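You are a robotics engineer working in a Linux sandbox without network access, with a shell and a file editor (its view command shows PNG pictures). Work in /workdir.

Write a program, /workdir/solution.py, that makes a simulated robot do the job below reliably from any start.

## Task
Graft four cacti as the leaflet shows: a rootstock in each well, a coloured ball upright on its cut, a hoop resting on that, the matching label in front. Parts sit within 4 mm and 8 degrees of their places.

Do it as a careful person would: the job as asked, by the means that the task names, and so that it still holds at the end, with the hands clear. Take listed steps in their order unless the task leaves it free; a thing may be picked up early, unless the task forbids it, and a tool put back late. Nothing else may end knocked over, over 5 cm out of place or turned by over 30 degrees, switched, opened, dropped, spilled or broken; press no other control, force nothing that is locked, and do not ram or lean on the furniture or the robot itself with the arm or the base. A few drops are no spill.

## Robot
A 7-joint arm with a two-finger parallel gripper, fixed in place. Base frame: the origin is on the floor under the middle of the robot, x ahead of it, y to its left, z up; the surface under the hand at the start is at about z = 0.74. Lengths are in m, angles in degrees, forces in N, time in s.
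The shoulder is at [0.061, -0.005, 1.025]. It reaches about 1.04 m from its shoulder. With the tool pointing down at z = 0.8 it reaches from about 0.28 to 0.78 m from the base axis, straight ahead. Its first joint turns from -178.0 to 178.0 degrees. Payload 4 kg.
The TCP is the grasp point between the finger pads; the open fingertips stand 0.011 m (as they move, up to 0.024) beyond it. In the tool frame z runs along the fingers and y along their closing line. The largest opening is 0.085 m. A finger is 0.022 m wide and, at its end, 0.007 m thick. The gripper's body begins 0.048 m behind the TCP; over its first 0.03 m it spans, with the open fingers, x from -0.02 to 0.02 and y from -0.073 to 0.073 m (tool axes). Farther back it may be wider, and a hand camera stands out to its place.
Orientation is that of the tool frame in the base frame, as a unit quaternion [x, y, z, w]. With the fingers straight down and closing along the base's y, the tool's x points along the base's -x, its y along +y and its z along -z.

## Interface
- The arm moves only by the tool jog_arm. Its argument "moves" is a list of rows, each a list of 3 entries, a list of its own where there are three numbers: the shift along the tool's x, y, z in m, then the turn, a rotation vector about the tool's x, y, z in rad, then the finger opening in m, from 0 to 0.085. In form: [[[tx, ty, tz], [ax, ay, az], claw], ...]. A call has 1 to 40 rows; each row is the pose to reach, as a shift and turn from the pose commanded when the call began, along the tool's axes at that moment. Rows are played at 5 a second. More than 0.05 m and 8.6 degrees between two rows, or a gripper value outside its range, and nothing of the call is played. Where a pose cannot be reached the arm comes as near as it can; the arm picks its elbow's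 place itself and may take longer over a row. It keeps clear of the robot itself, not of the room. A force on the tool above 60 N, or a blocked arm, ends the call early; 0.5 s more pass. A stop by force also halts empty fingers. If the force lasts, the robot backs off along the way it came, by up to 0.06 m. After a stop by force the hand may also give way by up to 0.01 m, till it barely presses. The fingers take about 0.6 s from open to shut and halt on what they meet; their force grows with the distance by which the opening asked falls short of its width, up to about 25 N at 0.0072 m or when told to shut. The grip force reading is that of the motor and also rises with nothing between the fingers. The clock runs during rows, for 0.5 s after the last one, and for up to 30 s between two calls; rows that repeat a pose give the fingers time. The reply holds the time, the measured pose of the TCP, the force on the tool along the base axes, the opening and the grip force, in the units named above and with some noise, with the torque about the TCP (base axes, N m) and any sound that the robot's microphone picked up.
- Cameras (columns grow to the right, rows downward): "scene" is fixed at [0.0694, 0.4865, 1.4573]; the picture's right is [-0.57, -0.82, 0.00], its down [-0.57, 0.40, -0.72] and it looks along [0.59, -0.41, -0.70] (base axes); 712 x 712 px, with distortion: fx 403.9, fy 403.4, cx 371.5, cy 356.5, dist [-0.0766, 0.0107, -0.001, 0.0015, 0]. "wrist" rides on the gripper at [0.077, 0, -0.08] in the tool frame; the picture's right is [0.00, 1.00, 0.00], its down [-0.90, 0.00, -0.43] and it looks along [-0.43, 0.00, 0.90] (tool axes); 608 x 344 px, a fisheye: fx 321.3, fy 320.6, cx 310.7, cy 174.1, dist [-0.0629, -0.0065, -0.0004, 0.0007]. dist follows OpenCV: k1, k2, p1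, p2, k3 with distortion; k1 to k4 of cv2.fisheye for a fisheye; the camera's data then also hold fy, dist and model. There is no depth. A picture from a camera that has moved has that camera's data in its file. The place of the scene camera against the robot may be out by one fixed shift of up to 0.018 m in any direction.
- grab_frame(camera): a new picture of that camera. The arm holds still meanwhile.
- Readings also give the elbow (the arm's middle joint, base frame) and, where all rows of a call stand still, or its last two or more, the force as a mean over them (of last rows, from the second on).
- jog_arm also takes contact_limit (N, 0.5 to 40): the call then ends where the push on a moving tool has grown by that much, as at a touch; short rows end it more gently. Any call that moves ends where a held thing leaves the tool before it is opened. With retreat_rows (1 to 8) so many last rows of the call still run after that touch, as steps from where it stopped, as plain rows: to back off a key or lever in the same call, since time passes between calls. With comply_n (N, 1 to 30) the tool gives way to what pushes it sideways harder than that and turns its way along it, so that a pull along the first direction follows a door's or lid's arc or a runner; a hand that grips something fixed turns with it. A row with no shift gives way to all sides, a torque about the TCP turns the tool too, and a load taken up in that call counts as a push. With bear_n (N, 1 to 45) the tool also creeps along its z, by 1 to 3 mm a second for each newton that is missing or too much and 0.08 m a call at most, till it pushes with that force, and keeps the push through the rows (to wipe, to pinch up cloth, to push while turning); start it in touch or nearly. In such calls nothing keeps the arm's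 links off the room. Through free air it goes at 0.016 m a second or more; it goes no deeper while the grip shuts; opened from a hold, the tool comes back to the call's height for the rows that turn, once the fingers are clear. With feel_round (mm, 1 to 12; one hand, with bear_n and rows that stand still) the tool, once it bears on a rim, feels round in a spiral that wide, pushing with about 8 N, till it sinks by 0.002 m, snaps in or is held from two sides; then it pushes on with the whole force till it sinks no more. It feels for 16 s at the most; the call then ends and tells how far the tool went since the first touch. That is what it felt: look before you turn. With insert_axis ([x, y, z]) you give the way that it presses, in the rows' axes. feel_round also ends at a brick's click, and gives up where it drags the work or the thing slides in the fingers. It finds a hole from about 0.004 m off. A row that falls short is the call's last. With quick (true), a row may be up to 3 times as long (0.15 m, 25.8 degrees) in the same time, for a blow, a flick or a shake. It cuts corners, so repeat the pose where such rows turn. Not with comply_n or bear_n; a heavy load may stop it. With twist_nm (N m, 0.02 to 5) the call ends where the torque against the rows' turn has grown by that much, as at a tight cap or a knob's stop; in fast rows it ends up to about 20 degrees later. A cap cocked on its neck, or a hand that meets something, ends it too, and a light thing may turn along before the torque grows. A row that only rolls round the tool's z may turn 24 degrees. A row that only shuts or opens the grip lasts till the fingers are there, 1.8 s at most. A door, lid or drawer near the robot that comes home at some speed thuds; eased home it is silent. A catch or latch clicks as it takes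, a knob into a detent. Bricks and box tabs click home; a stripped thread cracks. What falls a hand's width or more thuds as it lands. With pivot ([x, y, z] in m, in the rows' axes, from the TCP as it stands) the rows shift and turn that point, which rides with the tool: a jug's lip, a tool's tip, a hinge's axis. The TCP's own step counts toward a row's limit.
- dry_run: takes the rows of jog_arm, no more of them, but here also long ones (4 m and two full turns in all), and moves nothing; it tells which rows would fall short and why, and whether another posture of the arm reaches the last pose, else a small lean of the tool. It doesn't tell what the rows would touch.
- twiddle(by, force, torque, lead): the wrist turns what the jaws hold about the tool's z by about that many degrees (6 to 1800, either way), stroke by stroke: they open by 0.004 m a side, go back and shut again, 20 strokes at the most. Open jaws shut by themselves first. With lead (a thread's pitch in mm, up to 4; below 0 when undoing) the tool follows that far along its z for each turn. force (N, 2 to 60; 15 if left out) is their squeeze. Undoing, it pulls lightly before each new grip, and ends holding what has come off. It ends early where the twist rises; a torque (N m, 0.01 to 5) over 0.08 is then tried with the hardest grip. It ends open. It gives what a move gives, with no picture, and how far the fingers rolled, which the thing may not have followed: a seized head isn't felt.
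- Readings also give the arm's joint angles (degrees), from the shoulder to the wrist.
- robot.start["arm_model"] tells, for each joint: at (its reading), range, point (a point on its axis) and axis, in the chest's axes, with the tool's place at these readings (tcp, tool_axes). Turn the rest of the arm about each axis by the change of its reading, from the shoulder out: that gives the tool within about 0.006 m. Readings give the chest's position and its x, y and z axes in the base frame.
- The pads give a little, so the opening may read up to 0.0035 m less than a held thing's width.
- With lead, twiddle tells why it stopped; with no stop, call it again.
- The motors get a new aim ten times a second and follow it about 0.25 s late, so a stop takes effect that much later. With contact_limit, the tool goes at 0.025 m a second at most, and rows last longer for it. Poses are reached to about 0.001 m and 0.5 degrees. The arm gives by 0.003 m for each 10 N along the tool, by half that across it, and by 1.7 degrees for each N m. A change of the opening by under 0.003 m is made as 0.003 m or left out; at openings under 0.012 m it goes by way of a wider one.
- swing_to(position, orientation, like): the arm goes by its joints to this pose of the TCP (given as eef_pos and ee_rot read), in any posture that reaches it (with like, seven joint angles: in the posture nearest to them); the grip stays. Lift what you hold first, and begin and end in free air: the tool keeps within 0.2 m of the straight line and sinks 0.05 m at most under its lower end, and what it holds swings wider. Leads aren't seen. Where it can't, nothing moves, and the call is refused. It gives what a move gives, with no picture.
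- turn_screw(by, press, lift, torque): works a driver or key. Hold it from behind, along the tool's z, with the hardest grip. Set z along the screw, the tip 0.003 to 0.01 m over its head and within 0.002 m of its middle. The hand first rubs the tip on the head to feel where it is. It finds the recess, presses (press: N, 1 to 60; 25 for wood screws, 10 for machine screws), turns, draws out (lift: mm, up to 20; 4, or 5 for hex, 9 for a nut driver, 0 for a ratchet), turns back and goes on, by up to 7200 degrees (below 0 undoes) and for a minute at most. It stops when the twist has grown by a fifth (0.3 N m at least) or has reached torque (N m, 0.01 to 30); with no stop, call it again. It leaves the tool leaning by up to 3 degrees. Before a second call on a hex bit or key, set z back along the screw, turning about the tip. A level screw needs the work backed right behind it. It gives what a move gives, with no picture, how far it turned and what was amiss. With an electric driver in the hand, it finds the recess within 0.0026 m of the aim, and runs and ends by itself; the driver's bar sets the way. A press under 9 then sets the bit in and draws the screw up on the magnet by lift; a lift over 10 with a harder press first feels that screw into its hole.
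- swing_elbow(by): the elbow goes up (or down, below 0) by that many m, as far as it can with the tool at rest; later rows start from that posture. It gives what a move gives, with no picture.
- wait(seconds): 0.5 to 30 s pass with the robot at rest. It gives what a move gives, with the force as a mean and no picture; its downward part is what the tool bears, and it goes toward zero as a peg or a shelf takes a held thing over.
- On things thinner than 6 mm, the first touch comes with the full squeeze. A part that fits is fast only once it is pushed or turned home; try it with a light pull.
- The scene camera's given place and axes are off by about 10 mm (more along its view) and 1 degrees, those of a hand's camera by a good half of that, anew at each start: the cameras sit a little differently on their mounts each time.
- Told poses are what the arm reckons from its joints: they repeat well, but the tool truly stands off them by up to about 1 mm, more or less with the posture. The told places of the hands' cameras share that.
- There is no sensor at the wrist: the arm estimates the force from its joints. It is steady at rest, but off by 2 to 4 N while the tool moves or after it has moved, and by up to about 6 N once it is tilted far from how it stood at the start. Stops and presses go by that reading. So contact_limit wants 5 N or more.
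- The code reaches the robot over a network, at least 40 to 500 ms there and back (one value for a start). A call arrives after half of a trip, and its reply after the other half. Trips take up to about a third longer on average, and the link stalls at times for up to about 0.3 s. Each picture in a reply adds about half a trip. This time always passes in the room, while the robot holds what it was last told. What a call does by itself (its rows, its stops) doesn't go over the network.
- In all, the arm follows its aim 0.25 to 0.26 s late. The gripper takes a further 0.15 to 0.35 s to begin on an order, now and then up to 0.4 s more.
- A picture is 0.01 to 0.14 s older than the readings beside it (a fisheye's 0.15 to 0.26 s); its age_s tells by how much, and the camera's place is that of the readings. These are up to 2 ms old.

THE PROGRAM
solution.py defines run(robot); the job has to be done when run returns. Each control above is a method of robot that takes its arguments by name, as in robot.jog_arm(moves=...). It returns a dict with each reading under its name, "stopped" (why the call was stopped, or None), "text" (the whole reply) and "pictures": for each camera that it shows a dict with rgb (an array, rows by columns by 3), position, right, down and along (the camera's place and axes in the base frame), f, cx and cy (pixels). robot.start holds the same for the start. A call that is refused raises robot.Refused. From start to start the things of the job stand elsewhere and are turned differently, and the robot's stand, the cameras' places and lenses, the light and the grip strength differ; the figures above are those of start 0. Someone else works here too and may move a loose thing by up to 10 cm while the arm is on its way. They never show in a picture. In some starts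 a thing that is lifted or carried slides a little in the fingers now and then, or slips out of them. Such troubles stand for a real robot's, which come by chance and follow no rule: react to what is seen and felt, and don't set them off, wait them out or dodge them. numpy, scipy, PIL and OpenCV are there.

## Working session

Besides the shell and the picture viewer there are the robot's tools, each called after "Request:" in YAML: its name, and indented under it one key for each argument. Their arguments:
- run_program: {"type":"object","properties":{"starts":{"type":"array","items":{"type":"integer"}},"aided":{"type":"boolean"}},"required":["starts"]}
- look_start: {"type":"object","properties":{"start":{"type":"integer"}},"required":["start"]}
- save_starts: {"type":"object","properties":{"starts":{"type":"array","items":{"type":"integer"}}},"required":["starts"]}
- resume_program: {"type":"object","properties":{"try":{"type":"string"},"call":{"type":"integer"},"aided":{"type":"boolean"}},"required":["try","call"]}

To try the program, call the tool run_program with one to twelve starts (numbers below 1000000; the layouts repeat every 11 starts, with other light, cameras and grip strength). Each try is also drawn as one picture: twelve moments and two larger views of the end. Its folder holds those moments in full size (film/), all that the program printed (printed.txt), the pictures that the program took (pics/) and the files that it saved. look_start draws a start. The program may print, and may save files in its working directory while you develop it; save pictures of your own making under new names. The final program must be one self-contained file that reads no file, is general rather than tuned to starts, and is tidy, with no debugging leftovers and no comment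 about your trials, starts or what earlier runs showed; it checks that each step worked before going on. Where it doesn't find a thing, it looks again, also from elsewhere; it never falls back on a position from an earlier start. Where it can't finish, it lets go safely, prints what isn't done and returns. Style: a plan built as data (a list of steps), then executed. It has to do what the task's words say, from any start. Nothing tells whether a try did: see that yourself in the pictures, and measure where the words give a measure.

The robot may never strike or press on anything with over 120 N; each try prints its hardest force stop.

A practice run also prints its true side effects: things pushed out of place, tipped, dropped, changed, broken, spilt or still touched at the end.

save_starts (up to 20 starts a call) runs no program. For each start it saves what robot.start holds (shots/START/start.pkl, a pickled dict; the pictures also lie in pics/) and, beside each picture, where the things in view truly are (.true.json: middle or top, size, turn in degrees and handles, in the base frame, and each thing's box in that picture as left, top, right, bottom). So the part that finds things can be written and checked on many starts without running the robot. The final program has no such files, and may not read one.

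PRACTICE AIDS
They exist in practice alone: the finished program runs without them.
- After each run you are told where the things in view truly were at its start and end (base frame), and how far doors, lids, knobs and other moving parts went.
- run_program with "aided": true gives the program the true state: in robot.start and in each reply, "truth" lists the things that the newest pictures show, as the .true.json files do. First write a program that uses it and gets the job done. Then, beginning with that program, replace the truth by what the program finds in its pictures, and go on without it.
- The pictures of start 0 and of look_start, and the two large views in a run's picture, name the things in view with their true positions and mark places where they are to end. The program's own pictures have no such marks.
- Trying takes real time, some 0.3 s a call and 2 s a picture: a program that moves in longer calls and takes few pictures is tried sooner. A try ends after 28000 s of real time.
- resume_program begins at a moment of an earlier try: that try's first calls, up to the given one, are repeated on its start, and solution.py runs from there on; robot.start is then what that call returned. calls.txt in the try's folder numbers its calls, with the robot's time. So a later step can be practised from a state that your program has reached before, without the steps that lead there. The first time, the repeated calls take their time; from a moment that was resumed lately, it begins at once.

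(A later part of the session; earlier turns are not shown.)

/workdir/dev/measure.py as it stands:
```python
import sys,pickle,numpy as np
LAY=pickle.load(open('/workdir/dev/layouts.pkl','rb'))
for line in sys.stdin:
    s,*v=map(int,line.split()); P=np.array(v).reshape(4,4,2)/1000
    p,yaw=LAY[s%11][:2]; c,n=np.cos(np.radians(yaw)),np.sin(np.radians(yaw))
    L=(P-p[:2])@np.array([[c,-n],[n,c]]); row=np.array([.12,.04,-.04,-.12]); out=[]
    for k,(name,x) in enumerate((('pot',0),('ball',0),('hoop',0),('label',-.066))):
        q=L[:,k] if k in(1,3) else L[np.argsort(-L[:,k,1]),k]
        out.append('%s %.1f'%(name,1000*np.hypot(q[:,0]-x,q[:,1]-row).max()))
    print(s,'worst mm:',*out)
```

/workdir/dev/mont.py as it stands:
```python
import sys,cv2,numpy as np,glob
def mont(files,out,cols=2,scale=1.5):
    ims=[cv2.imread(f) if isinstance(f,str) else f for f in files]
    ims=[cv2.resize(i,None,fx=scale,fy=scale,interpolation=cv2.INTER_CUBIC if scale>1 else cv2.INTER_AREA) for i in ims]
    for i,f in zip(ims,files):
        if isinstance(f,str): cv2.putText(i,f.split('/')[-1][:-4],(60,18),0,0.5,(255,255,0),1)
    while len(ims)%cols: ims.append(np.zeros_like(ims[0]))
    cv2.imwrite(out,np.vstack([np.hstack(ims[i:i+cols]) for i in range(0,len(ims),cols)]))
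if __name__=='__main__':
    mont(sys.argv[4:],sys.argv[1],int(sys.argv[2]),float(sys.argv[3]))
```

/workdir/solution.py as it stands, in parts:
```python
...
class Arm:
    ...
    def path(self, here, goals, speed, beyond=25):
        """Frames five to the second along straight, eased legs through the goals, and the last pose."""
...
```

```bash
cd /workdir && sed -n 1326,1532p solution.py; sed -n 500,512p runs/047_start7007/calls.txt
```

```text
class Peg(Part):
    """A part that stands only in the holes of a board."""
    SEARCH = [(0, 0), *sorted(product(range(-3, 4), range(-2, 3)), key=np.linalg.norm)[:23]]
    spins = (0, 180)
    squeeze = 0.014

    def holds(self, frame, point, width, heading, tilt):
        """Grips that reach down towards the ground; only their corners get the fingers close to it."""
        heights = frame.world(point)[2] - LEVELS
        for depth in set(np.minimum(0.8 * heights[heights > 0], FULL_DEPTH)):
            grip = self.grip(frame, point, pad_point(width, tilt, depth), width, heading, tilt, depth)
            if abs(tilt) >= 15 or not grip.grazing:
                yield grip

    def flattened(self, frame, face, height, within):
        """The frame, made level if the part all but lies on that face, that high above the ground."""
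        normal = frame.axes @ face
        slope = np.degrees(np.cross(normal, UP)) * np.sign(normal[2])
        for level in LEVELS + height:
            if abs(frame.place[2] - level) < 0.003 and np.linalg.norm(slope) < within:
                return Frame(at_height(frame.place, level), rotation(slope) @ frame.axes)
        return frame

    def settle(self, bench, board):
        """With the held part's foot on the board, learn how far it has sagged in the fingers."""
        arm = bench.arm
        frame = arm.hand.carrying(arm.load.held)
        frame = replace(frame, place=at_height(frame.place, board.top + self.foot))
        arm.load = replace(arm.load, held=frame.within(arm.hand))

    def put_in(self, bench, board, index):
        """Feel the held part into its holes."""
        arm = bench.arm
        for attempt, steps in enumerate(self.SEARCH):
            view = bench.look()
            seen = self.remeasure(view, arm.hand, arm.load)
            arm.load = replace(arm.load, held=seen.within(arm.hand))
            frame = refine_board(view, board, bench.boards[board]) or bench.boards[board]
            askew = wrapped(2 * (seen.yaw - frame.yaw)) / 2
            heading, tilt = arm.pose.heading - askew * (abs(askew) > 1), arm.load.upright_tilt
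            seat = self.seat(board, frame, index).nudged([*0.003 * np.array(steps), 0, 0, 0, 0])
            goal = arm.load.setting(seat, heading, tilt)
            above = goal.shifted((self.depth + 0.005 if attempt else self.hover) * UP)
            arm.move(above.raised_to(max(above.place[2], arm.pose.place[2])), above, speed=0.04)
            if not arm.feel_to(goal.shifted((self.depth - 0.007) * UP), 0.006):
                break
            arm.move(above, speed=0.04)
            if attempt == 0:
                beside = above.shifted(frame.axes @ self.bare_wood(board))
                arm.move(beside, speed=0.04)
                if arm.feel_to(beside.shifted(-(self.slide + 0.012) * UP), 0.006):
                    self.settle(bench, board)
                arm.move(arm.pose.raised_to(above.place[2]), above, speed=0.04)
        else:
            raise Trouble("it does not find its holes")
        met = arm.feel_to(goal.shifted(0.004 * UP), 0.01)
        if not met and self.press:
            arm.feel_to(goal.shifted(-self.press * UP), 0.004, 5)


class Hoop(Peg):
    shape = Shape((rounded(box((-0.0439, 0.0439), (-0.006, 0.006), (-0.0062, 0.004)), 0.0019),),
                  (lathe((-0.013, 0.011), (-0.007, 0.011), sides=12),
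                   *(lathe((-0.130, LEG_RADIUS), (0.0, LEG_RADIUS), sides=6) + [x, 0, 0]
                     for x in LEGS)))
    paint, least_support = BLUE, 0.45
    foot, height, depth, play, lying_lean = 0.130, 0.104, 0.026, 0.010, 90
    width, slide, gap, press = 0.016, 0.022, 0.009, 0.004

    def rolled(self, frame, rolls):
        return [frame.nudged([0, aside, 0, roll, 0, 0]) for roll in rolls for aside in (-0.0005, 0, 0.0005)]

    def make_out(self, views, around, others):
        """The bar is fitted by its outline, and the legs are then sought all round it."""
        frame = rough_frame(views, self.probes, around, others)
        all_round = np.arange(0, 360, 0.7)
        for rolls in ([0], [0], [0], all_round, all_round, np.arange(-5, 5, 0.2)):
            frame, support, _ = fit_outline(views, self, frame, (0.01, 0.01, 0.01, 0, 15, 15), others)
            frame = align_legs(views, self.rolled(frame, rolls), LEGS, (0.014, 0.095),
                               bands=[np.linspace(-1, 1, 5)])
            if abs(frame.axes[2, 0]) < 0.05 and min(abs(frame.place[2] - self.foot - LEVELS)) < 0.003:
                frame = Frame(frame.place, turn("z", frame.yaw))
        return self.flattened(frame, [0, 1, 0], 0.011, 4.5) if support > self.least_support else None

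    def confirm(self, view, thing):
        """The open fingers only just span a fallen hoop's legs, so these are measured once more."""
        if thing.stands:
            return thing.frame
        hoops = [thing.frame.nudged([x, y, 0, 0, spin, 0], -0.06 * UP) for spin in range(-2, 3)
                 for x, y in product(np.linspace(-0.004, 0.004, 33), np.linspace(-0.003, 0.003, 7))]
        aside = thing.frame.local(align_legs([view], hoops, LEGS, (0.02, 0.10)).world(-0.06 * UP))[0]
        return thing.frame.nudged([aside, 0, 0, 0, 0, 0])

    def can_stand(self, grip):
        """Held by its legs, a hoop shifts in the fingers, so the camera has to see its bar."""
        by_legs = grip.point[2] < -0.01
        return grip.width == self.width or (by_legs and grip.is_square and grip.upright_tilt < 0)

    def doubt(self, point):
        x, _, z = point
        return 0.01 * (x != 0) + 6 * (z + 0.058) ** 2

    def remeasure(self, view, hand, grip):
        """Between the pads a hoop can roll about its bar, or swing about the place of a leg grip."""
        frame = hand.carrying(grip.held)
        if grip.width == self.width:
            seen = self.fit([view], frame, (0.01, 0.01, 0, 0, 0, 5)) or frame
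            rolls, legs = np.linspace(-7, 7, 71), [-LEG_X]
        else:
            rolling, pitching, _ = abs(grip.held.axes[1])
            seen = self.fit([view], frame, (0.01, 0.01, 0.005, 0, 5 * pitching, 5)) or frame
            _, y, z = seen.local(hand.world(grip.tool_point))
            legs_show = abs(seen.local(view.place)[1]) > 0.016
            rolls = rolling * azimuth([-z, y]) + legs_show * np.linspace(-3.6, 3.6, 37)
            legs = [x for x in LEGS if x != grip.point[0]]
        return align_legs([view], self.rolled(seen, rolls), legs, (0.014 - grip.point[2] / 2, 0.124))

    def bar_grip(self, frame, tilt):
        """The grip on the bar just in front of the pad."""
        lean = np.radians(tilt)
        ahead = 0.012 + 0.012 * np.tan(lean) + FINGER_HALF / np.cos(lean)
        return self.grip(frame, [-ahead, 0, 0], [0, 0, 0.007], self.width, frame.yaw, tilt)

    def standing_grips(self, frame):
        return [self.bar_grip(frame, tilt) for tilt in range(10, 45, 3)]

    def handles(self, closing):
        """Both legs, one leg, or the bar beside the pad."""
        x, y, z = closing
        downs = (-0.035, -0.05, -0.065, -0.08, -0.095) if z < SQUARE else ()
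        if x > 0.995:
            yield from (([0, 0, down], 2 * (LEG_X + LEG_RADIUS)) for down in downs)
        yield from (([leg, 0, down], 2 * LEG_RADIUS) for leg in LEGS for down in downs)
        if max(y, z) > 0.9:
            yield from (([side, 0, -0.0015], 0.015) for side in (-0.024, 0.024))

    def bare_wood(self, board):
        return [0, -0.04 if board is BLOCK else 0.01, 0]

    def settle(self, bench, board):
        """Let a hoop that is held by its bar level itself on its two feet, and grip it anew."""
        arm = bench.arm
        super().settle(bench, board)
        if arm.load.width == self.width:
            frame, tilt, arm.load = arm.hand.carrying(arm.load.held), arm.load.pose.tilt, None
            arm.set_fingers(0.026)
            seen = self.fit([bench.look()], frame, LEVEL_SHIFTS) or frame
            frame = Frame.upright(*frame.world([frame.local(seen.place)[0], 0, -self.foot])[:2],
                                  frame.yaw, frame.place[2])
            grip = self.bar_grip(frame, tilt)
            arm.move(grip.pose, speed=0.01)
            close_on(bench, grip)

    def corners(self, start, end):
        """An upright hoop leaves and enters the row between the plants or beside the block."""
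        if max(start.lean, end.lean) > self.most_lean:
            return super().corners(start, end)
        (x0, y0, _), (x1, y1, _) = start.place, end.place
        way, limit = np.sign(y1 - y0), BLOCK.half_length + 0.03
        out, back = np.clip([y0 + 0.04 * way, y1 - 0.04 * way], -limit, limit)
        return [(x0, out), (LANE, out), (LANE, back), (x1, back)] if (back - out) * way > 0.05 else []


class Label(Peg):
    shape = Shape((box((-0.001, 0.001), (-0.017, 0.017), (-0.012, 0.012)),
                   box((-0.001, 0.001), (-0.006, 0.006), (-0.051, -0.012))))
    least_support = 0.4
    foot, height, depth, play, lying_lean = 0.052, 0.032, 0.020, 0.004, 90
    slide, gap, press = 0.020, 0.0055, 0.0

    def seat(self, board, frame, index):
        return super().seat(board, frame, index).nudged([board.slot_x, 0, 0, 0, 0, 0])

    def make_out(self, views, around, others):
        frame = super().make_out(views, around, others)
        return frame and self.flattened(frame, [1, 0, 0], 0.001, 8)

    def remeasure(self, view, hand, grip):
        """The camera sees a held label edge on, which tells nothing."""
        return hand.carrying(grip.held)

    def standing_grips(self, frame):
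        """By its faces, with the hand leaning so that it fits between two hoops."""
        return [self.grip(frame, [0, 0.012, -0.008], [0, 0, fingertip(0)], 0.002, frame.yaw - 90, 19)]

    def handles(self, closing):
        """The head or the stake by its faces or its edges, or the whole by its ends."""
        x, y, z = closing
        if z < SQUARE:
            yield from (([0, 0, down], 0.002 if x > 0.8 else y * width)
                        for down, width in ((0.0, 0.034), (-0.035, 0.012)))
        if z > 0.97:
            yield [0, 0, -0.02], 0.063 * z

    def bare_wood(self, board):
        return [-0.008, 0, 0]


# ---------------------------------------------------------------- handling

# Places in the block's frame where a part may be set down on the table.
SPOTS = np.array([[-0.19, -0.2, TABLE], [-0.19, 0.0, TABLE], [-0.19, 0.2, TABLE],
                  [-0.08, 0.30, TABLE], [0.02, 0.28, TABLE]])
RUN_UP = 0.003  # fingers that are to push a thing come down this far behind it
HANDY = 95  # a part is laid with its top turned this far from the direction away from the robot


500 1070.4 s jog_arm
501 1072.2 s jog_arm
502 1073.3 s jog_arm
503 1075.4 s jog_arm
504 1077.0 s jog_arm
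505 1079.1 s jog_arm
506 1079.3 s grab_frame
507 1083.0 s jog_arm
508 1084.7 s jog_arm
509 1086.4 s jog_arm
510 1088.3 s jog_arm
511 1090.2 s jog_arm
512 1090.4 s grab_frame
```

Request:
run_program:
  starts: [9101,9102,9103,9104,9105,9106,9107,9108,9109,9110,9111]

```text
start 9101: the program ran to its end; ended at 950 s after 428 calls; force stops 0; side effects: none; picture: runs/048_start9101/film.png
truly, at the start (base frame, m): potted rootstock middle [0.602, 0.267, 0.785], turned -17.0 degrees; red cactus ball middle [0.488, 0.351, 0.753], turned -81.0 degrees; grafting hoop middle [0.645, -0.247, 0.812], turned 7.0 degrees; red plant label middle [0.562, -0.306, 0.782], turned -83.0 degrees; potted rootstock middle [0.559, 0.405, 0.785], turned -79.0 degrees; yellow cactus ball middle [0.497, 0.241, 0.753], turned -69.0 degrees; grafting hoop middle [0.652, -0.296, 0.812], turned 7.0 degrees; yellow plant label middle [0.575, -0.405, 0.782], turned -83.0 degrees; potted rootstock middle [0.706, 0.209, 0.785], turned -94.0 degrees; pink cactus ball middle [0.424, 0.46, 0.753], turned -10.0 degrees; grafting hoop middle [0.658, -0.346, 0.812], turned 7.0 degrees; pink plant label middle [0.556, -0.256, 0.782], turned -83.0 degrees; potted rootstock middle [0.684, 0.314, 0.785], turned -99.0 degrees; orange cactus ball middle [0.406, 0.204, 0.753], turned -101.0 degrees; grafting hoop middle [0.664, -0.396, 0.812], turned 7.0 degrees; orange plant label middle [0.569, -0.356, 0.782], turned -83.0 degrees
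truly, at the end (base frame, m): potted rootstock middle [0.612, -0.026, 0.795], turned -34.0 degrees; red cactus ball middle [0.592, 0.132, 0.853], turned -105.0 degrees; grafting hoop middle [0.592, 0.132, 0.818], turned 7.0 degrees; red plant label middle [0.528, 0.124, 0.788], turned -83.0 degrees; potted rootstock middle [0.592, 0.132, 0.795], turned -101.0 degrees; yellow cactus ball middle [0.602, 0.052, 0.853], turned -93.0 degrees; grafting hoop middle [0.602, 0.053, 0.818], turned 7.0 degrees; yellow plant label middle [0.537, 0.043, 0.788], turned -83.0 degrees; potted rootstock middle [0.623, -0.106, 0.795], turned -132.0 degrees; pink cactus ball middle [0.612, -0.027, 0.853], turned -63.0 degrees; grafting hoop middle [0.612, -0.027, 0.818], turned 7.0 degrees; pink plant label middle [0.547, -0.036, 0.788], turned -83.0 degrees; potted rootstock middle [0.602, 0.054, 0.795], turned -122.0 degrees; orange cactus ball middle [0.622, -0.107, 0.853], turned -138.0 degrees; grafting hoop middle [0.622, -0.106, 0.818], turned 7.0 degrees; orange plant label middle [0.556, -0.115, 0.788], turned -83.0 degrees
Trouble with the rootstock at well 3: it slipped out of the fingers.
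All four cacti are grafted.

start 9102: the program ran to its end; ended at 967 s after 431 calls; force stops 0; side effects: none; picture: runs/048_start9102/film.png
truly, at the start (base frame, m): potted rootstock middle [0.613, 0.084, 0.785], turned -21.0 degrees; red cactus ball middle [0.419, 0.072, 0.753], turned -95.0 degrees; grafting hoop middle [0.577, -0.434, 0.812], turned 0.0 degrees; red plant label middle [0.487, -0.482, 0.782], turned -90.0 degrees; potted rootstock middle [0.591, 0.221, 0.785], turned -91.0 degrees; yellow cactus ball middle [0.386, -0.022, 0.753], turned 22.0 degrees; grafting hoop middle [0.577, -0.484, 0.812], turned 0.0 degrees; yellow plant label middle [0.487, -0.582, 0.782], turned -90.0 degrees; potted rootstock middle [0.69, 0.069, 0.785], turned -99.0 degrees; pink cactus ball middle [0.597, 0.297, 0.753], turned -86.0 degrees; grafting hoop middle [0.577, -0.534, 0.812], turned 0.0 degrees; pink plant label middle [0.487, -0.432, 0.782], turned -90.0 degrees; potted rootstock middle [0.712, 0.215, 0.785], turned -110.0 degrees; orange cactus ball middle [0.53, 0.158, 0.753], turned -102.0 degrees; grafting hoop middle [0.577, -0.584, 0.812], turned 0.0 degrees; orange plant label middle [0.487, -0.532, 0.782], turned -90.0 degrees
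truly, at the end (base frame, m): potted rootstock middle [0.572, -0.291, 0.795], turned -66.0 degrees; red cactus ball middle [0.572, -0.052, 0.853], turned -110.0 degrees; grafting hoop middle [0.573, -0.052, 0.818], turned 0.0 degrees; red plant label middle [0.506, -0.052, 0.788], turned -90.0 degrees; potted rootstock middle [0.572, -0.131, 0.795], turned -121.0 degrees; yellow cactus ball middle [0.572, -0.132, 0.853], turned 7.0 degrees; grafting hoop middle [0.572, -0.132, 0.818], turned 0.0 degrees; yellow plant label middle [0.506, -0.131, 0.788], turned -90.0 degrees; potted rootstock middle [0.572, -0.211, 0.795], turned -129.0 degrees; pink cactus ball middle [0.572, -0.212, 0.853], turned -135.0 degrees; grafting hoop middle [0.572, -0.212, 0.818], turned 0.0 degrees; pink plant label middle [0.507, -0.212, 0.788], turned -90.0 degrees; potted rootstock middle [0.573, -0.051, 0.795], turned -140.0 degrees; orange cactus ball middle [0.572, -0.292, 0.853], turned -147.0 degrees; grafting hoop middle [0.572, -0.292, 0.818], turned 0.0 degrees; orange plant label middle [0.506, -0.292, 0.788], turned -90.0 degrees
Trouble with the pink ball at well 3: it is no longer there.
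Trouble with the pink label at well 3: something is in the fingers' way.
All four cacti are grafted.

start 9103: the program ran to its end; ended at 812 s after 384 calls; force stops 0; side effects: none; picture: runs/048_start9103/film.png
truly, at the start (base frame, m): potted rootstock middle [0.583, 0.108, 0.785], turned -93.0 degrees; red cactus ball middle [0.541, 0.221, 0.753], turned -78.0 degrees; grafting hoop middle [0.621, -0.405, 0.812], turned 4.0 degrees; red plant label middle [0.535, -0.459, 0.782], turned -86.0 degrees; potted rootstock middle [0.604, 0.194, 0.785], turned -166.0 degrees; yellow cactus ball middle [0.428, -0.015, 0.753], turned -88.0 degrees; grafting hoop middle [0.625, -0.455, 0.812], turned 4.0 degrees; yellow plant label middle [0.541, -0.559, 0.782], turned -86.0 degrees; potted rootstock middle [0.685, 0.055, 0.785], turned -70.0 degrees; pink cactus ball middle [0.439, 0.196, 0.753], turned -110.0 degrees; grafting hoop middle [0.628, -0.505, 0.812], turned 4.0 degrees; pink plant label middle [0.531, -0.409, 0.782], turned -86.0 degrees; potted rootstock middle [0.725, 0.249, 0.785], turned -61.0 degrees; orange cactus ball middle [0.455, 0.14, 0.753], turned -117.0 degrees; grafting hoop middle [0.631, -0.555, 0.812], turned 4.0 degrees; orange plant label middle [0.538, -0.509, 0.782], turned -86.0 degrees
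truly, at the end (base frame, m): potted rootstock middle [0.601, -0.182, 0.795], turned -119.0 degrees; red cactus ball middle [0.591, -0.025, 0.853], turned -104.0 degrees; grafting hoop middle [0.591, -0.025, 0.818], turned 4.0 degrees; red plant label middle [0.526, -0.029, 0.788], turned -86.0 degrees; potted rootstock middle [0.595, -0.103, 0.795], turned 168.0 degrees; yellow cactus ball middle [0.596, -0.104, 0.853], turned -98.0 degrees; grafting hoop middle [0.596, -0.105, 0.818], turned 4.0 degrees; yellow plant label middle [0.53, -0.108, 0.788], turned -86.0 degrees; potted rootstock middle [0.607, -0.263, 0.795], turned -97.0 degrees; pink cactus ball middle [0.601, -0.184, 0.853], turned -166.0 degrees; grafting hoop middle [0.602, -0.184, 0.818], turned 4.0 degrees; pink plant label middle [0.536, -0.189, 0.788], turned -86.0 degrees; potted rootstock middle [0.591, -0.024, 0.795], turned -87.0 degrees; orange cactus ball middle [0.606, -0.264, 0.853], turned -158.0 degrees; grafting hoop middle [0.607, -0.264, 0.818], turned 4.0 degrees; orange plant label middle [0.541, -0.268, 0.788], turned -86.0 degrees
All four cacti are grafted.

start 9104: the program ran to its end; ended at 954 s after 396 calls; force stops 0; side effects: none; picture: runs/048_start9104/film.png
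truly, at the start (base frame, m): potted rootstock middle [0.624, 0.231, 0.785], turned -112.0 degrees; red cactus ball middle [0.514, 0.337, 0.753], turned -78.0 degrees; grafting hoop middle [0.654, -0.265, 0.812], turned 4.0 degrees; red plant label middle [0.568, -0.32, 0.782], turned -86.0 degrees; potted rootstock middle [0.627, 0.379, 0.785], turned -38.0 degrees; yellow cactus ball middle [0.429, 0.139, 0.753], turned -104.0 degrees; grafting hoop middle [0.658, -0.315, 0.812], turned 4.0 degrees; yellow plant label middle [0.575, -0.42, 0.782], turned -86.0 degrees; potted rootstock middle [0.752, 0.274, 0.785], turned -69.0 degrees; pink cactus ball middle [0.467, 0.445, 0.753], turned -123.0 degrees; grafting hoop middle [0.661, -0.365, 0.812], turned 4.0 degrees; pink plant label middle [0.564, -0.27, 0.782], turned -86.0 degrees; potted rootstock middle [0.754, 0.378, 0.785], turned -106.0 degrees; orange cactus ball middle [0.423, 0.24, 0.753], turned -123.0 degrees; grafting hoop middle [0.665, -0.415, 0.812], turned 4.0 degrees; orange plant label middle [0.571, -0.37, 0.782], turned -86.0 degrees
truly, at the end (base frame, m): potted rootstock middle [0.639, -0.124, 0.795], turned -138.0 degrees; red cactus ball middle [0.621, 0.114, 0.853], turned -104.0 degrees; grafting hoop middle [0.621, 0.114, 0.818], turned 4.0 degrees; red plant label middle [0.555, 0.11, 0.788], turned -86.0 degrees; potted rootstock middle [0.626, 0.036, 0.795], turned -64.0 degrees; yellow cactus ball middle [0.627, 0.035, 0.853], turned -115.0 degrees; grafting hoop middle [0.626, 0.035, 0.818], turned 4.0 degrees; yellow plant label middle [0.562, 0.03, 0.788], turned -86.0 degrees; potted rootstock middle [0.633, -0.044, 0.795], turned -50.0 degrees; pink cactus ball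 middle [0.632, -0.045, 0.853], turned -175.0 degrees; grafting hoop middle [0.633, -0.044, 0.818], turned 4.0 degrees; pink plant label middle [0.567, -0.05, 0.788], turned -86.0 degrees; potted rootstock middle [0.621, 0.115, 0.795], turned 63.0 degrees; orange cactus ball middle [0.639, -0.125, 0.853], turned -163.0 degrees; grafting hoop middle [0.639, -0.125, 0.818], turned 4.0 degrees; orange plant label middle [0.573, -0.129, 0.788], turned -86.0 degrees
All four cacti are grafted.

start 9105: the program ran to its end; ended at 1176 s after 507 calls; force stops 0; side effects: none; picture: runs/048_start9105/film.png
truly, at the start (base frame, m): potted rootstock middle [0.621, 0.067, 0.785], turned -117.0 degrees; red cactus ball middle [0.484, 0.23, 0.753], turned -127.0 degrees; grafting hoop middle [0.533, -0.427, 0.812], turned -9.0 degrees; red plant label middle [0.437, -0.46, 0.782], turned -99.0 degrees; potted rootstock middle [0.651, 0.166, 0.785], turned -90.0 degrees; yellow cactus ball middle [0.444, 0.078, 0.753], turned 107.0 degrees; grafting hoop middle [0.525, -0.476, 0.812], turned -9.0 degrees; yellow plant label middle [0.421, -0.559, 0.782], turned -99.0 degrees; potted rootstock middle [0.703, -0.006, 0.785], turned -95.0 degrees; pink cactus ball middle [0.579, 0.256, 0.753], turned -122.0 degrees; grafting hoop middle [0.517, -0.525, 0.812], turned -9.0 degrees; pink plant label middle [0.445, -0.411, 0.782], turned -99.0 degrees; potted rootstock middle [0.741, 0.176, 0.785], turned 143.0 degrees; orange cactus ball middle [0.543, 0.1, 0.753], turned -96.0 degrees; grafting hoop middle [0.509, -0.575, 0.812], turned -9.0 degrees; orange plant label middle [0.429, -0.509, 0.782], turned -99.0 degrees
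truly, at the end (base frame, m): potted rootstock middle [0.563, -0.205, 0.795], turned -157.0 degrees; red cactus ball middle [0.587, -0.048, 0.853], turned -167.0 degrees; grafting hoop middle [0.589, -0.049, 0.818], turned 171.0 degrees; red plant label middle [0.523, -0.039, 0.788], turned -99.0 degrees; potted rootstock middle [0.576, -0.127, 0.795], turned -128.0 degrees; yellow cactus ball middle [0.576, -0.128, 0.853], turned 83.0 degrees; grafting hoop middle [0.576, -0.129, 0.818], turned -9.0 degrees; yellow plant label middle [0.511, -0.117, 0.788], turned -99.0 degrees; potted rootstock middle [0.551, -0.284, 0.795], turned -89.0 degrees; pink cactus ball middle [0.563, -0.206, 0.853], turned -175.0 degrees; grafting hoop middle [0.563, -0.207, 0.818], turned -10.0 degrees; pink plant label middle [0.499, -0.197, 0.788], turned -99.0 degrees; potted rootstock middle [0.588, -0.048, 0.795], turned 134.0 degrees; orange cactus ball middle [0.55, -0.286, 0.853], turned -135.0 degrees; grafting hoop middle [0.551, -0.286, 0.818], turned -9.0 degrees; orange plant label middle [0.486, -0.276, 0.788], turned -99.0 degrees
Trouble with the hoop at well 1: it slipped out of the fingers.
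Trouble with the hoop at well 1: the fingers did not close on it.
All four cacti are grafted.

start 9106: the program ran to its end; ended at 1277 s after 558 calls; force stops 0; side effects: none; picture: runs/048_start9106/film.png
truly, at the start (base frame, m): potted rootstock middle [0.765, 0.01, 0.785], turned -131.0 degrees; red cactus ball middle [0.626, 0.108, 0.753], turned -100.0 degrees; grafting hoop middle [0.542, -0.381, 0.812], turned -10.0 degrees; red plant label middle [0.445, -0.412, 0.782], turned -100.0 degrees; potted rootstock middle [0.646, 0.195, 0.785], turned -80.0 degrees; yellow cactus ball middle [0.549, 0.118, 0.753], turned 4.0 degrees; grafting hoop middle [0.533, -0.43, 0.812], turned -10.0 degrees; yellow plant label middle [0.427, -0.51, 0.782], turned -100.0 degrees; potted rootstock middle [0.725, 0.107, 0.785], turned 52.0 degrees; pink cactus ball middle [0.695, 0.331, 0.753], turned -103.0 degrees; grafting hoop middle [0.524, -0.479, 0.812], turned -10.0 degrees; pink plant label middle [0.454, -0.363, 0.782], turned -100.0 degrees; potted rootstock middle [0.854, 0.117, 0.785], turned 62.0 degrees; orange cactus ball middle [0.448, 0.108, 0.753], turned -133.0 degrees; grafting hoop middle [0.515, -0.528, 0.812], turned -10.0 degrees; orange plant label middle [0.436, -0.461, 0.782], turned -100.0 degrees
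truly, at the end (base frame, m): potted rootstock middle [0.563, -0.24, 0.795], turned -157.0 degrees; red cactus ball middle [0.606, -0.003, 0.853], turned -126.0 degrees; grafting hoop middle [0.606, -0.004, 0.818], turned -11.0 degrees; red plant label middle [0.541, 0.008, 0.788], turned -101.0 degrees; potted rootstock middle [0.592, -0.081, 0.795], turned -93.0 degrees; yellow cactus ball middle [0.591, -0.083, 0.853], turned -6.0 degrees; grafting hoop middle [0.591, -0.083, 0.818], turned -10.0 degrees; yellow plant label middle [0.527, -0.071, 0.788], turned -100.0 degrees; potted rootstock middle [0.577, -0.16, 0.795], turned 26.0 degrees; pink cactus ball middle [0.577, -0.16, 0.853], turned -158.0 degrees; grafting hoop middle [0.577, -0.162, 0.818], turned -11.0 degrees; pink plant label middle [0.512, -0.149, 0.788], turned -101.0 degrees; potted rootstock middle [0.605, -0.004, 0.795], turned -113.0 degrees; orange cactus ball middle [0.562, -0.24, 0.853], turned -173.0 degrees; grafting hoop middle [0.563, -0.24, 0.818], turned -11.0 degrees; orange plant label middle [0.497, -0.228, 0.788], turned -101.0 degrees
Trouble with the rootstock at well 2: it is no longer there.
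Trouble with the yellow label at well 2: it slipped out of the fingers.
All four cacti are grafted.

start 9107: the program ran to its end; ended at 833 s after 378 calls; force stops 0; side effects: none; picture: runs/048_start9107/film.png
truly, at the start (base frame, m): potted rootstock middle [0.615, 0.065, 0.785], turned -97.0 degrees; red cactus ball middle [0.426, 0.084, 0.753], turned -90.0 degrees; grafting hoop middle [0.567, -0.428, 0.812], turned -4.0 degrees; red plant label middle [0.473, -0.469, 0.782], turned -94.0 degrees; potted rootstock middle [0.624, 0.209, 0.785], turned -123.0 degrees; yellow cactus ball middle [0.484, 0.059, 0.753], turned -127.0 degrees; grafting hoop middle [0.563, -0.478, 0.812], turned -4.0 degrees; yellow plant label middle [0.466, -0.569, 0.782], turned -94.0 degrees; potted rootstock middle [0.719, 0.008, 0.785], turned 79.0 degrees; pink cactus ball middle [0.638, 0.3, 0.753], turned 145.0 degrees; grafting hoop middle [0.559, -0.527, 0.812], turned -4.0 degrees; pink plant label middle [0.477, -0.419, 0.782], turned -94.0 degrees; potted rootstock middle [0.704, 0.138, 0.785], turned -86.0 degrees; orange cactus ball middle [0.623, 0.128, 0.753], turned -125.0 degrees; grafting hoop middle [0.555, -0.577, 0.812], turned -4.0 degrees; orange plant label middle [0.47, -0.519, 0.782], turned -94.0 degrees
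truly, at the end (base frame, m): potted rootstock middle [0.579, -0.206, 0.795], turned -131.0 degrees; red cactus ball middle [0.59, -0.047, 0.853], turned -109.0 degrees; grafting hoop middle [0.59, -0.047, 0.818], turned -4.0 degrees; red plant label middle [0.526, -0.041, 0.788], turned -94.0 degrees; potted rootstock middle [0.591, -0.046, 0.795], turned -143.0 degrees; yellow cactus ball middle [0.585, -0.127, 0.853], turned -146.0 degrees; grafting hoop middle [0.584, -0.127, 0.818], turned -4.0 degrees; yellow plant label middle [0.518, -0.122, 0.788], turned -94.0 degrees; potted rootstock middle [0.572, -0.285, 0.795], turned 45.0 degrees; pink cactus ball middle [0.578, -0.207, 0.853], turned 95.0 degrees; grafting hoop middle [0.578, -0.206, 0.818], turned -4.0 degrees; pink plant label middle [0.512, -0.201, 0.788], turned -94.0 degrees; potted rootstock middle [0.585, -0.126, 0.795], turned -106.0 degrees; orange cactus ball middle [0.572, -0.286, 0.853], turned -159.0 degrees; grafting hoop middle [0.572, -0.285, 0.818], turned -4.0 degrees; orange plant label middle [0.507, -0.281, 0.788], turned -94.0 degrees
All four cacti are grafted.

start 9108: the program ran to its end; ended at 930 s after 383 calls; force stops 0; side effects: none; picture: runs/048_start9108/film.png
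truly, at the start (base frame, m): potted rootstock middle [0.776, -0.052, 0.785], turned -69.0 degrees; red cactus ball middle [0.553, 0.107, 0.753], turned -122.0 degrees; grafting hoop middle [0.553, -0.415, 0.812], turned -13.0 degrees; red plant label middle [0.455, -0.442, 0.782], turned -103.0 degrees; potted rootstock middle [0.714, 0.206, 0.785], turned -80.0 degrees; yellow cactus ball middle [0.619, 0.06, 0.753], turned -114.0 degrees; grafting hoop middle [0.542, -0.464, 0.812], turned -13.0 degrees; yellow plant label middle [0.432, -0.539, 0.782], turned -103.0 degrees; potted rootstock middle [0.782, 0.088, 0.785], turned -95.0 degrees; pink cactus ball middle [0.577, 0.167, 0.753], turned -79.0 degrees; grafting hoop middle [0.53, -0.513, 0.812], turned -13.0 degrees; pink plant label middle [0.466, -0.393, 0.782], turned -103.0 degrees; potted rootstock middle [0.842, 0.152, 0.785], turned -110.0 degrees; orange cactus ball middle [0.538, 0.05, 0.753], turned -127.0 degrees; grafting hoop middle [0.519, -0.561, 0.812], turned -13.0 degrees; orange plant label middle [0.443, -0.49, 0.782], turned -103.0 degrees
truly, at the end (base frame, m): potted rootstock middle [0.58, -0.275, 0.795], turned -82.0 degrees; red cactus ball middle [0.635, -0.042, 0.853], turned -135.0 degrees; grafting hoop middle [0.635, -0.042, 0.818], turned -13.0 degrees; red plant label middle [0.57, -0.027, 0.788], turned -103.0 degrees; potted rootstock middle [0.617, -0.118, 0.795], turned -108.0 degrees; yellow cactus ball middle [0.617, -0.119, 0.853], turned 68.0 degrees; grafting hoop middle [0.617, -0.12, 0.818], turned -13.0 degrees; yellow plant label middle [0.553, -0.105, 0.788], turned -103.0 degrees; potted rootstock middle [0.599, -0.198, 0.795], turned -93.0 degrees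; pink cactus ball middle [0.599, -0.198, 0.853], turned -123.0 degrees; grafting hoop middle [0.599, -0.198, 0.818], turned -13.0 degrees; pink plant label middle [0.535, -0.181, 0.788], turned -103.0 degrees; potted rootstock middle [0.636, -0.041, 0.795], turned -168.0 degrees; orange cactus ball middle [0.58, -0.276, 0.853], turned -170.0 degrees; grafting hoop middle [0.58, -0.276, 0.818], turned -13.0 degrees; orange plant label middle [0.517, -0.261, 0.788], turned -103.0 degrees
All four cacti are grafted.

start 9109: the program ran to its end; ended at 971 s after 434 calls; force stops 0; side effects: none; picture: runs/048_start9109/film.png
truly, at the start (base frame, m): potted rootstock middle [0.683, -0.02, 0.785], turned 15.0 degrees; red cactus ball middle [0.474, 0.1, 0.753], turned -82.0 degrees; grafting hoop middle [0.577, -0.455, 0.812], turned -1.0 degrees; red plant label middle [0.486, -0.501, 0.782], turned -91.0 degrees; potted rootstock middle [0.582, 0.05, 0.785], turned -82.0 degrees; yellow cactus ball middle [0.414, -0.012, 0.753], turned -102.0 degrees; grafting hoop middle [0.576, -0.504, 0.812], turned -1.0 degrees; yellow plant label middle [0.484, -0.601, 0.782], turned -91.0 degrees; potted rootstock middle [0.772, 0.04, 0.785], turned -104.0 degrees; pink cactus ball middle [0.56, 0.2, 0.753], turned 105.0 degrees; grafting hoop middle [0.575, -0.554, 0.812], turned -1.0 degrees; pink plant label middle [0.487, -0.451, 0.782], turned -91.0 degrees; potted rootstock middle [0.69, 0.11, 0.785], turned -77.0 degrees; orange cactus ball middle [0.587, 0.127, 0.753], turned -53.0 degrees; grafting hoop middle [0.574, -0.604, 0.812], turned -1.0 degrees; orange plant label middle [0.485, -0.551, 0.782], turned -91.0 degrees
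truly, at the end (base frame, m): potted rootstock middle [0.576, -0.311, 0.795], turned 14.0 degrees; red cactus ball middle [0.58, -0.073, 0.853], turned -98.0 degrees; grafting hoop middle [0.581, -0.073, 0.818], turned -1.0 degrees; red plant label middle [0.513, -0.071, 0.788], turned -91.0 degrees; potted rootstock middle [0.577, -0.232, 0.795], turned -116.0 degrees; yellow cactus ball middle [0.578, -0.153, 0.853], turned -118.0 degrees; grafting hoop middle [0.579, -0.153, 0.818], turned -1.0 degrees; yellow plant label middle [0.513, -0.151, 0.788], turned -91.0 degrees; potted rootstock middle [0.579, -0.152, 0.795], turned -120.0 degrees; pink cactus ball middle [0.577, -0.232, 0.853], turned 59.0 degrees; grafting hoop middle [0.577, -0.233, 0.818], turned -1.0 degrees; pink plant label middle [0.511, -0.231, 0.788], turned -91.0 degrees; potted rootstock middle [0.58, -0.072, 0.795], turned -89.0 degrees; orange cactus ball middle [0.575, -0.312, 0.853], turned -90.0 degrees; grafting hoop middle [0.576, -0.313, 0.818], turned -1.0 degrees; orange plant label middle [0.509, -0.311, 0.788], turned -91.0 degrees
Trouble with the orange ball at well 4: it slipped out of the fingers.
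Trouble with the pink label at well 3: it slipped out of the fingers.
All four cacti are grafted.

start 9110: the program ran to its end; ended at 954 s after 435 calls; force stops 0; side effects: none; picture: runs/048_start9110/film.png
truly, at the start (base frame, m): potted rootstock middle [0.632, -0.327, 0.785], turned 116.0 degrees; red cactus ball middle [0.574, -0.196, 0.753], turned 39.0 degrees; grafting hoop middle [0.198, -0.622, 0.812], turned -54.0 degrees; red plant label middle [0.107, -0.577, 0.782], turned -144.0 degrees; potted rootstock middle [0.705, -0.297, 0.785], turned -130.0 degrees; yellow cactus ball middle [0.392, -0.263, 0.753], turned -132.0 degrees; grafting hoop middle [0.158, -0.652, 0.812], turned -54.0 degrees; yellow plant label middle [0.025, -0.636, 0.782], turned -144.0 degrees; potted rootstock middle [0.718, -0.447, 0.785], turned -142.0 degrees; pink cactus ball middle [0.664, -0.202, 0.753], turned -143.0 degrees; grafting hoop middle [0.117, -0.681, 0.812], turned -54.0 degrees; pink plant label middle [0.147, -0.548, 0.782], turned -144.0 degrees; potted rootstock middle [0.773, -0.361, 0.785], turned 113.0 degrees; orange cactus ball middle [0.523, -0.262, 0.753], turned -146.0 degrees; grafting hoop middle [0.076, -0.71, 0.812], turned -54.0 degrees; orange plant label middle [0.066, -0.606, 0.782], turned -144.0 degrees
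truly, at the end (base frame, m): potted rootstock middle [0.31, -0.535, 0.795], turned 82.0 degrees; red cactus ball middle [0.505, -0.395, 0.853], turned 14.0 degrees; grafting hoop middle [0.505, -0.396, 0.818], turned -54.0 degrees; red plant label middle [0.467, -0.342, 0.788], turned -144.0 degrees; potted rootstock middle [0.441, -0.442, 0.795], turned -155.0 degrees; yellow cactus ball middle [0.441, -0.442, 0.853], turned -145.0 degrees; grafting hoop middle [0.44, -0.442, 0.818], turned -54.0 degrees; yellow plant label middle [0.402, -0.388, 0.788], turned -144.0 degrees; potted rootstock middle [0.375, -0.488, 0.795], turned -120.0 degrees; pink cactus ball middle [0.374, -0.489, 0.853], turned 178.0 degrees; grafting hoop middle [0.376, -0.489, 0.818], turned -55.0 degrees; pink plant label middle [0.337, -0.435, 0.788], turned -144.0 degrees; potted rootstock middle [0.506, -0.395, 0.795], turned 58.0 degrees; orange cactus ball middle [0.31, -0.536, 0.853], turned 174.0 degrees; grafting hoop middle [0.31, -0.536, 0.818], turned -54.0 degrees; orange plant label middle [0.272, -0.482, 0.788], turned -144.0 degrees
Trouble with the rootstock at well 4: it slipped out of the fingers.
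All four cacti are grafted.

start 9111: the program ran to its end; ended at 1068 s after 499 calls; force stops 0; side effects: none; picture: runs/048_start9111/film.png
truly, at the start (base frame, m): potted rootstock middle [0.659, 0.135, 0.785], turned 145.0 degrees; red cactus ball middle [0.509, 0.131, 0.753], turned -168.0 degrees; grafting hoop middle [0.539, -0.38, 0.812], turned -10.0 degrees; red plant label middle [0.442, -0.411, 0.782], turned -100.0 degrees; potted rootstock middle [0.656, 0.247, 0.785], turned -100.0 degrees; yellow cactus ball middle [0.585, 0.113, 0.753], turned -108.0 degrees; grafting hoop middle [0.53, -0.429, 0.812], turned -10.0 degrees; yellow plant label middle [0.424, -0.51, 0.782], turned -100.0 degrees; potted rootstock middle [0.788, 0.091, 0.785], turned -134.0 degrees; pink cactus ball middle [0.594, 0.328, 0.753], turned 55.0 degrees; grafting hoop middle [0.521, -0.479, 0.812], turned -10.0 degrees; pink plant label middle [0.451, -0.362, 0.782], turned -100.0 degrees; potted rootstock middle [0.85, 0.169, 0.785], turned -97.0 degrees; orange cactus ball middle [0.443, 0.119, 0.753], turned -70.0 degrees; grafting hoop middle [0.512, -0.528, 0.812], turned -10.0 degrees; orange plant label middle [0.433, -0.461, 0.782], turned -100.0 degrees
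truly, at the end (base frame, m): potted rootstock middle [0.559, -0.239, 0.795], turned 115.0 degrees; red cactus ball middle [0.602, -0.003, 0.853], turned -178.0 degrees; grafting hoop middle [0.602, -0.004, 0.818], turned -10.0 degrees; red plant label middle [0.537, 0.009, 0.788], turned -100.0 degrees; potted rootstock middle [0.588, -0.081, 0.795], turned -125.0 degrees; yellow cactus ball middle [0.588, -0.083, 0.853], turned -163.0 degrees; grafting hoop middle [0.588, -0.081, 0.818], turned -10.0 degrees; yellow plant label middle [0.522, -0.071, 0.788], turned 80.0 degrees; potted rootstock middle [0.574, -0.16, 0.795], turned -129.0 degrees; pink cactus ball middle [0.573, -0.162, 0.853], turned 15.0 degrees; grafting hoop middle [0.574, -0.161, 0.818], turned -10.0 degrees; pink plant label middle [0.508, -0.149, 0.788], turned -100.0 degrees; potted rootstock middle [0.602, -0.003, 0.795], turned -63.0 degrees; orange cactus ball middle [0.559, -0.239, 0.853], turned -110.0 degrees; grafting hoop middle [0.559, -0.239, 0.818], turned -10.0 degrees; orange plant label middle [0.494, -0.228, 0.788], turned -100.0 degrees
Trouble with the rootstock at well 4: it is no longer there.
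Trouble with the yellow label at well 2: it slipped out of the fingers.
All four cacti are grafted.
```

```bash
cd /workdir && python3 dev/measure.py <<'EOF'
9101 612 -26 592 132 592 132 528 124 592 132 602 52 602 53 537 43 623 -106 612 -27 612 -27 547 -36 602 54 622 -107 622 -106 556 -115
9102 572 -291 572 -52 573 -52 506 -52 572 -131 572 -132 572 -132 506 -131 572 -211 572 -212 572 -212 507 -212 573 -51 572 -292 572 -292 506 -292
9103 601 -182 591 -25 591 -25 526 -29 595 -103 596 -104 596 -105 530 -108 607 -263 601 -184 602 -184 536 -189 591 -24 606 -264 607 -264 541 -268
9104 639 -124 621 114 621 114 555 110 626 36 627 35 626 35 562 30 633 -44 632 -45 633 -44 567 -50 621 115 639 -125 639 -125 573 -129
9105 563 -205 587 -48 589 -49 523 -39 576 -127 576 -128 576 -129 511 -117 551 -284 563 -206 563 -207 499 -197 588 -48 550 -286 551 -286 486 -276
9106 563 -240 606 -3 606 -4 541 8 592 -81 591 -83 591 -83 527 -71 577 -160 577 -160 577 -162 512 -149 605 -4 562 -240 563 -240 497 -228
9107 579 -206 590 -47 590 -47 526 -41 591 -46 585 -127 584 -127 518 -122 572 -285 578 -207 578 -206 512 -201 585 -126 572 -286 572 -285 507 -281
9108 580 -275 635 -42 635 -42 570 -27 617 -118 617 -119 617 -120 553 -105 599 -198 599 -198 599 -198 535 -181 636 -41 580 -276 580 -276 517 -261
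9109 576 -311 580 -73 581 -73 513 -71 577 -232 578 -153 579 -153 513 -151 579 -152 577 -232 577 -233 511 -231 580 -72 575 -312 576 -313 509 -311
9110 310 -535 505 -395 505 -396 467 -342 441 -442 441 -442 440 -442 402 -388 375 -488 374 -489 376 -489 337 -435 506 -395 310 -536 310 -536 272 -482
9111 559 -239 602 -3 602 -4 537 9 588 -81 588 -83 588 -81 522 -71 574 -160 573 -162 574 -161 508 -149 602 -3 559 -239 559 -239 494 -228
EOF
python3 - <<'EOF'
import glob,cv2,sys
sys.path.insert(0,'dev')
from mont import mont
ims=[]
for s in range(9101,9112):
    f=sorted(glob.glob(f'runs/048_start{s}/pics/*_wrist.png'))
    i=cv2.imread(f[-3]); cv2.putText(i,str(s),(60,22),0,0.7,(255,255,0),2); ims.append(i)
mont(ims,'/tmp/ends048.png',3,1.0)
EOF
echo slips: $(cat runs/04[78]_*/printed.txt | grep -c slipped) in $(grep -l slipped runs/04[78]_*/printed.txt | wc -l) tries
cat runs/04[78]_*/printed.txt | sed 's/.*: //' | sort | uniq -c
cmp solution.py runs/048_start9111/solution.py && cmp solution.py runs/047_start7001/solution.py && echo same
grep -n "open(\|truth\|DEV\|pickle\|imwrite\|sleep" solution.py; sed -n 1,27p solution.py
```

```text
9101 worst mm: pot 2.3 ball 1.7 hoop 1.7 label 3.2
9102 worst mm: pot 1.6 ball 1.0 hoop 1.2 label 1.7
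9103 worst mm: pot 1.3 ball 1.6 hoop 1.8 label 1.5
9104 worst mm: pot 1.3 ball 0.9 hoop 1.2 label 1.5
9105 worst mm: pot 1.9 ball 1.3 hoop 1.3 label 1.3
9106 worst mm: pot 1.4 ball 1.4 hoop 1.2 label 1.3
9107 worst mm: pot 1.2 ball 1.6 hoop 1.2 label 2.0
9108 worst mm: pot 2.3 ball 1.6 hoop 1.6 label 2.1
9109 worst mm: pot 1.0 ball 1.2 hoop 1.3 label 1.2
9110 worst mm: pot 1.8 ball 1.6 hoop 1.1 label 1.2
9111 worst mm: pot 1.9 ball 1.5 hoop 1.9 label 1.7
slips: 20 in 12 tries
     22 All four cacti are grafted.
      8 it is no longer there.
      2 it is not found.
     20 it slipped out of the fingers.
      3 something is in the fingers' way.
      3 the fingers did not close on it.
same
"""Graft a row of four cacti: rootstocks, balls, hoops and labels, in the leaflet's order.

Lengths are in m and angles in degrees. The frames of the block and the rack have
x towards the back of the table, y to the left along the row and z as in the base frame.
"""
from collections import Counter
from contextlib import suppress
from copy import copy
from dataclasses import dataclass, replace
from functools import cached_property, lru_cache, partial
from itertools import chain, product

import cv2
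import numpy as np
from scipy import ndimage
from scipy.optimize import least_squares
from scipy.spatial import ConvexHull
from scipy.spatial.transform import Rotation

ORDER = ("red", "yellow", "pink", "orange")  # the leaflet's row, from left to right
UP = np.array([0.0, 0.0, 1.0])
TABLE = 0.74
LEG_X = 0.038
LEGS = (-LEG_X, LEG_X)
LEG_RADIUS = 0.002
```

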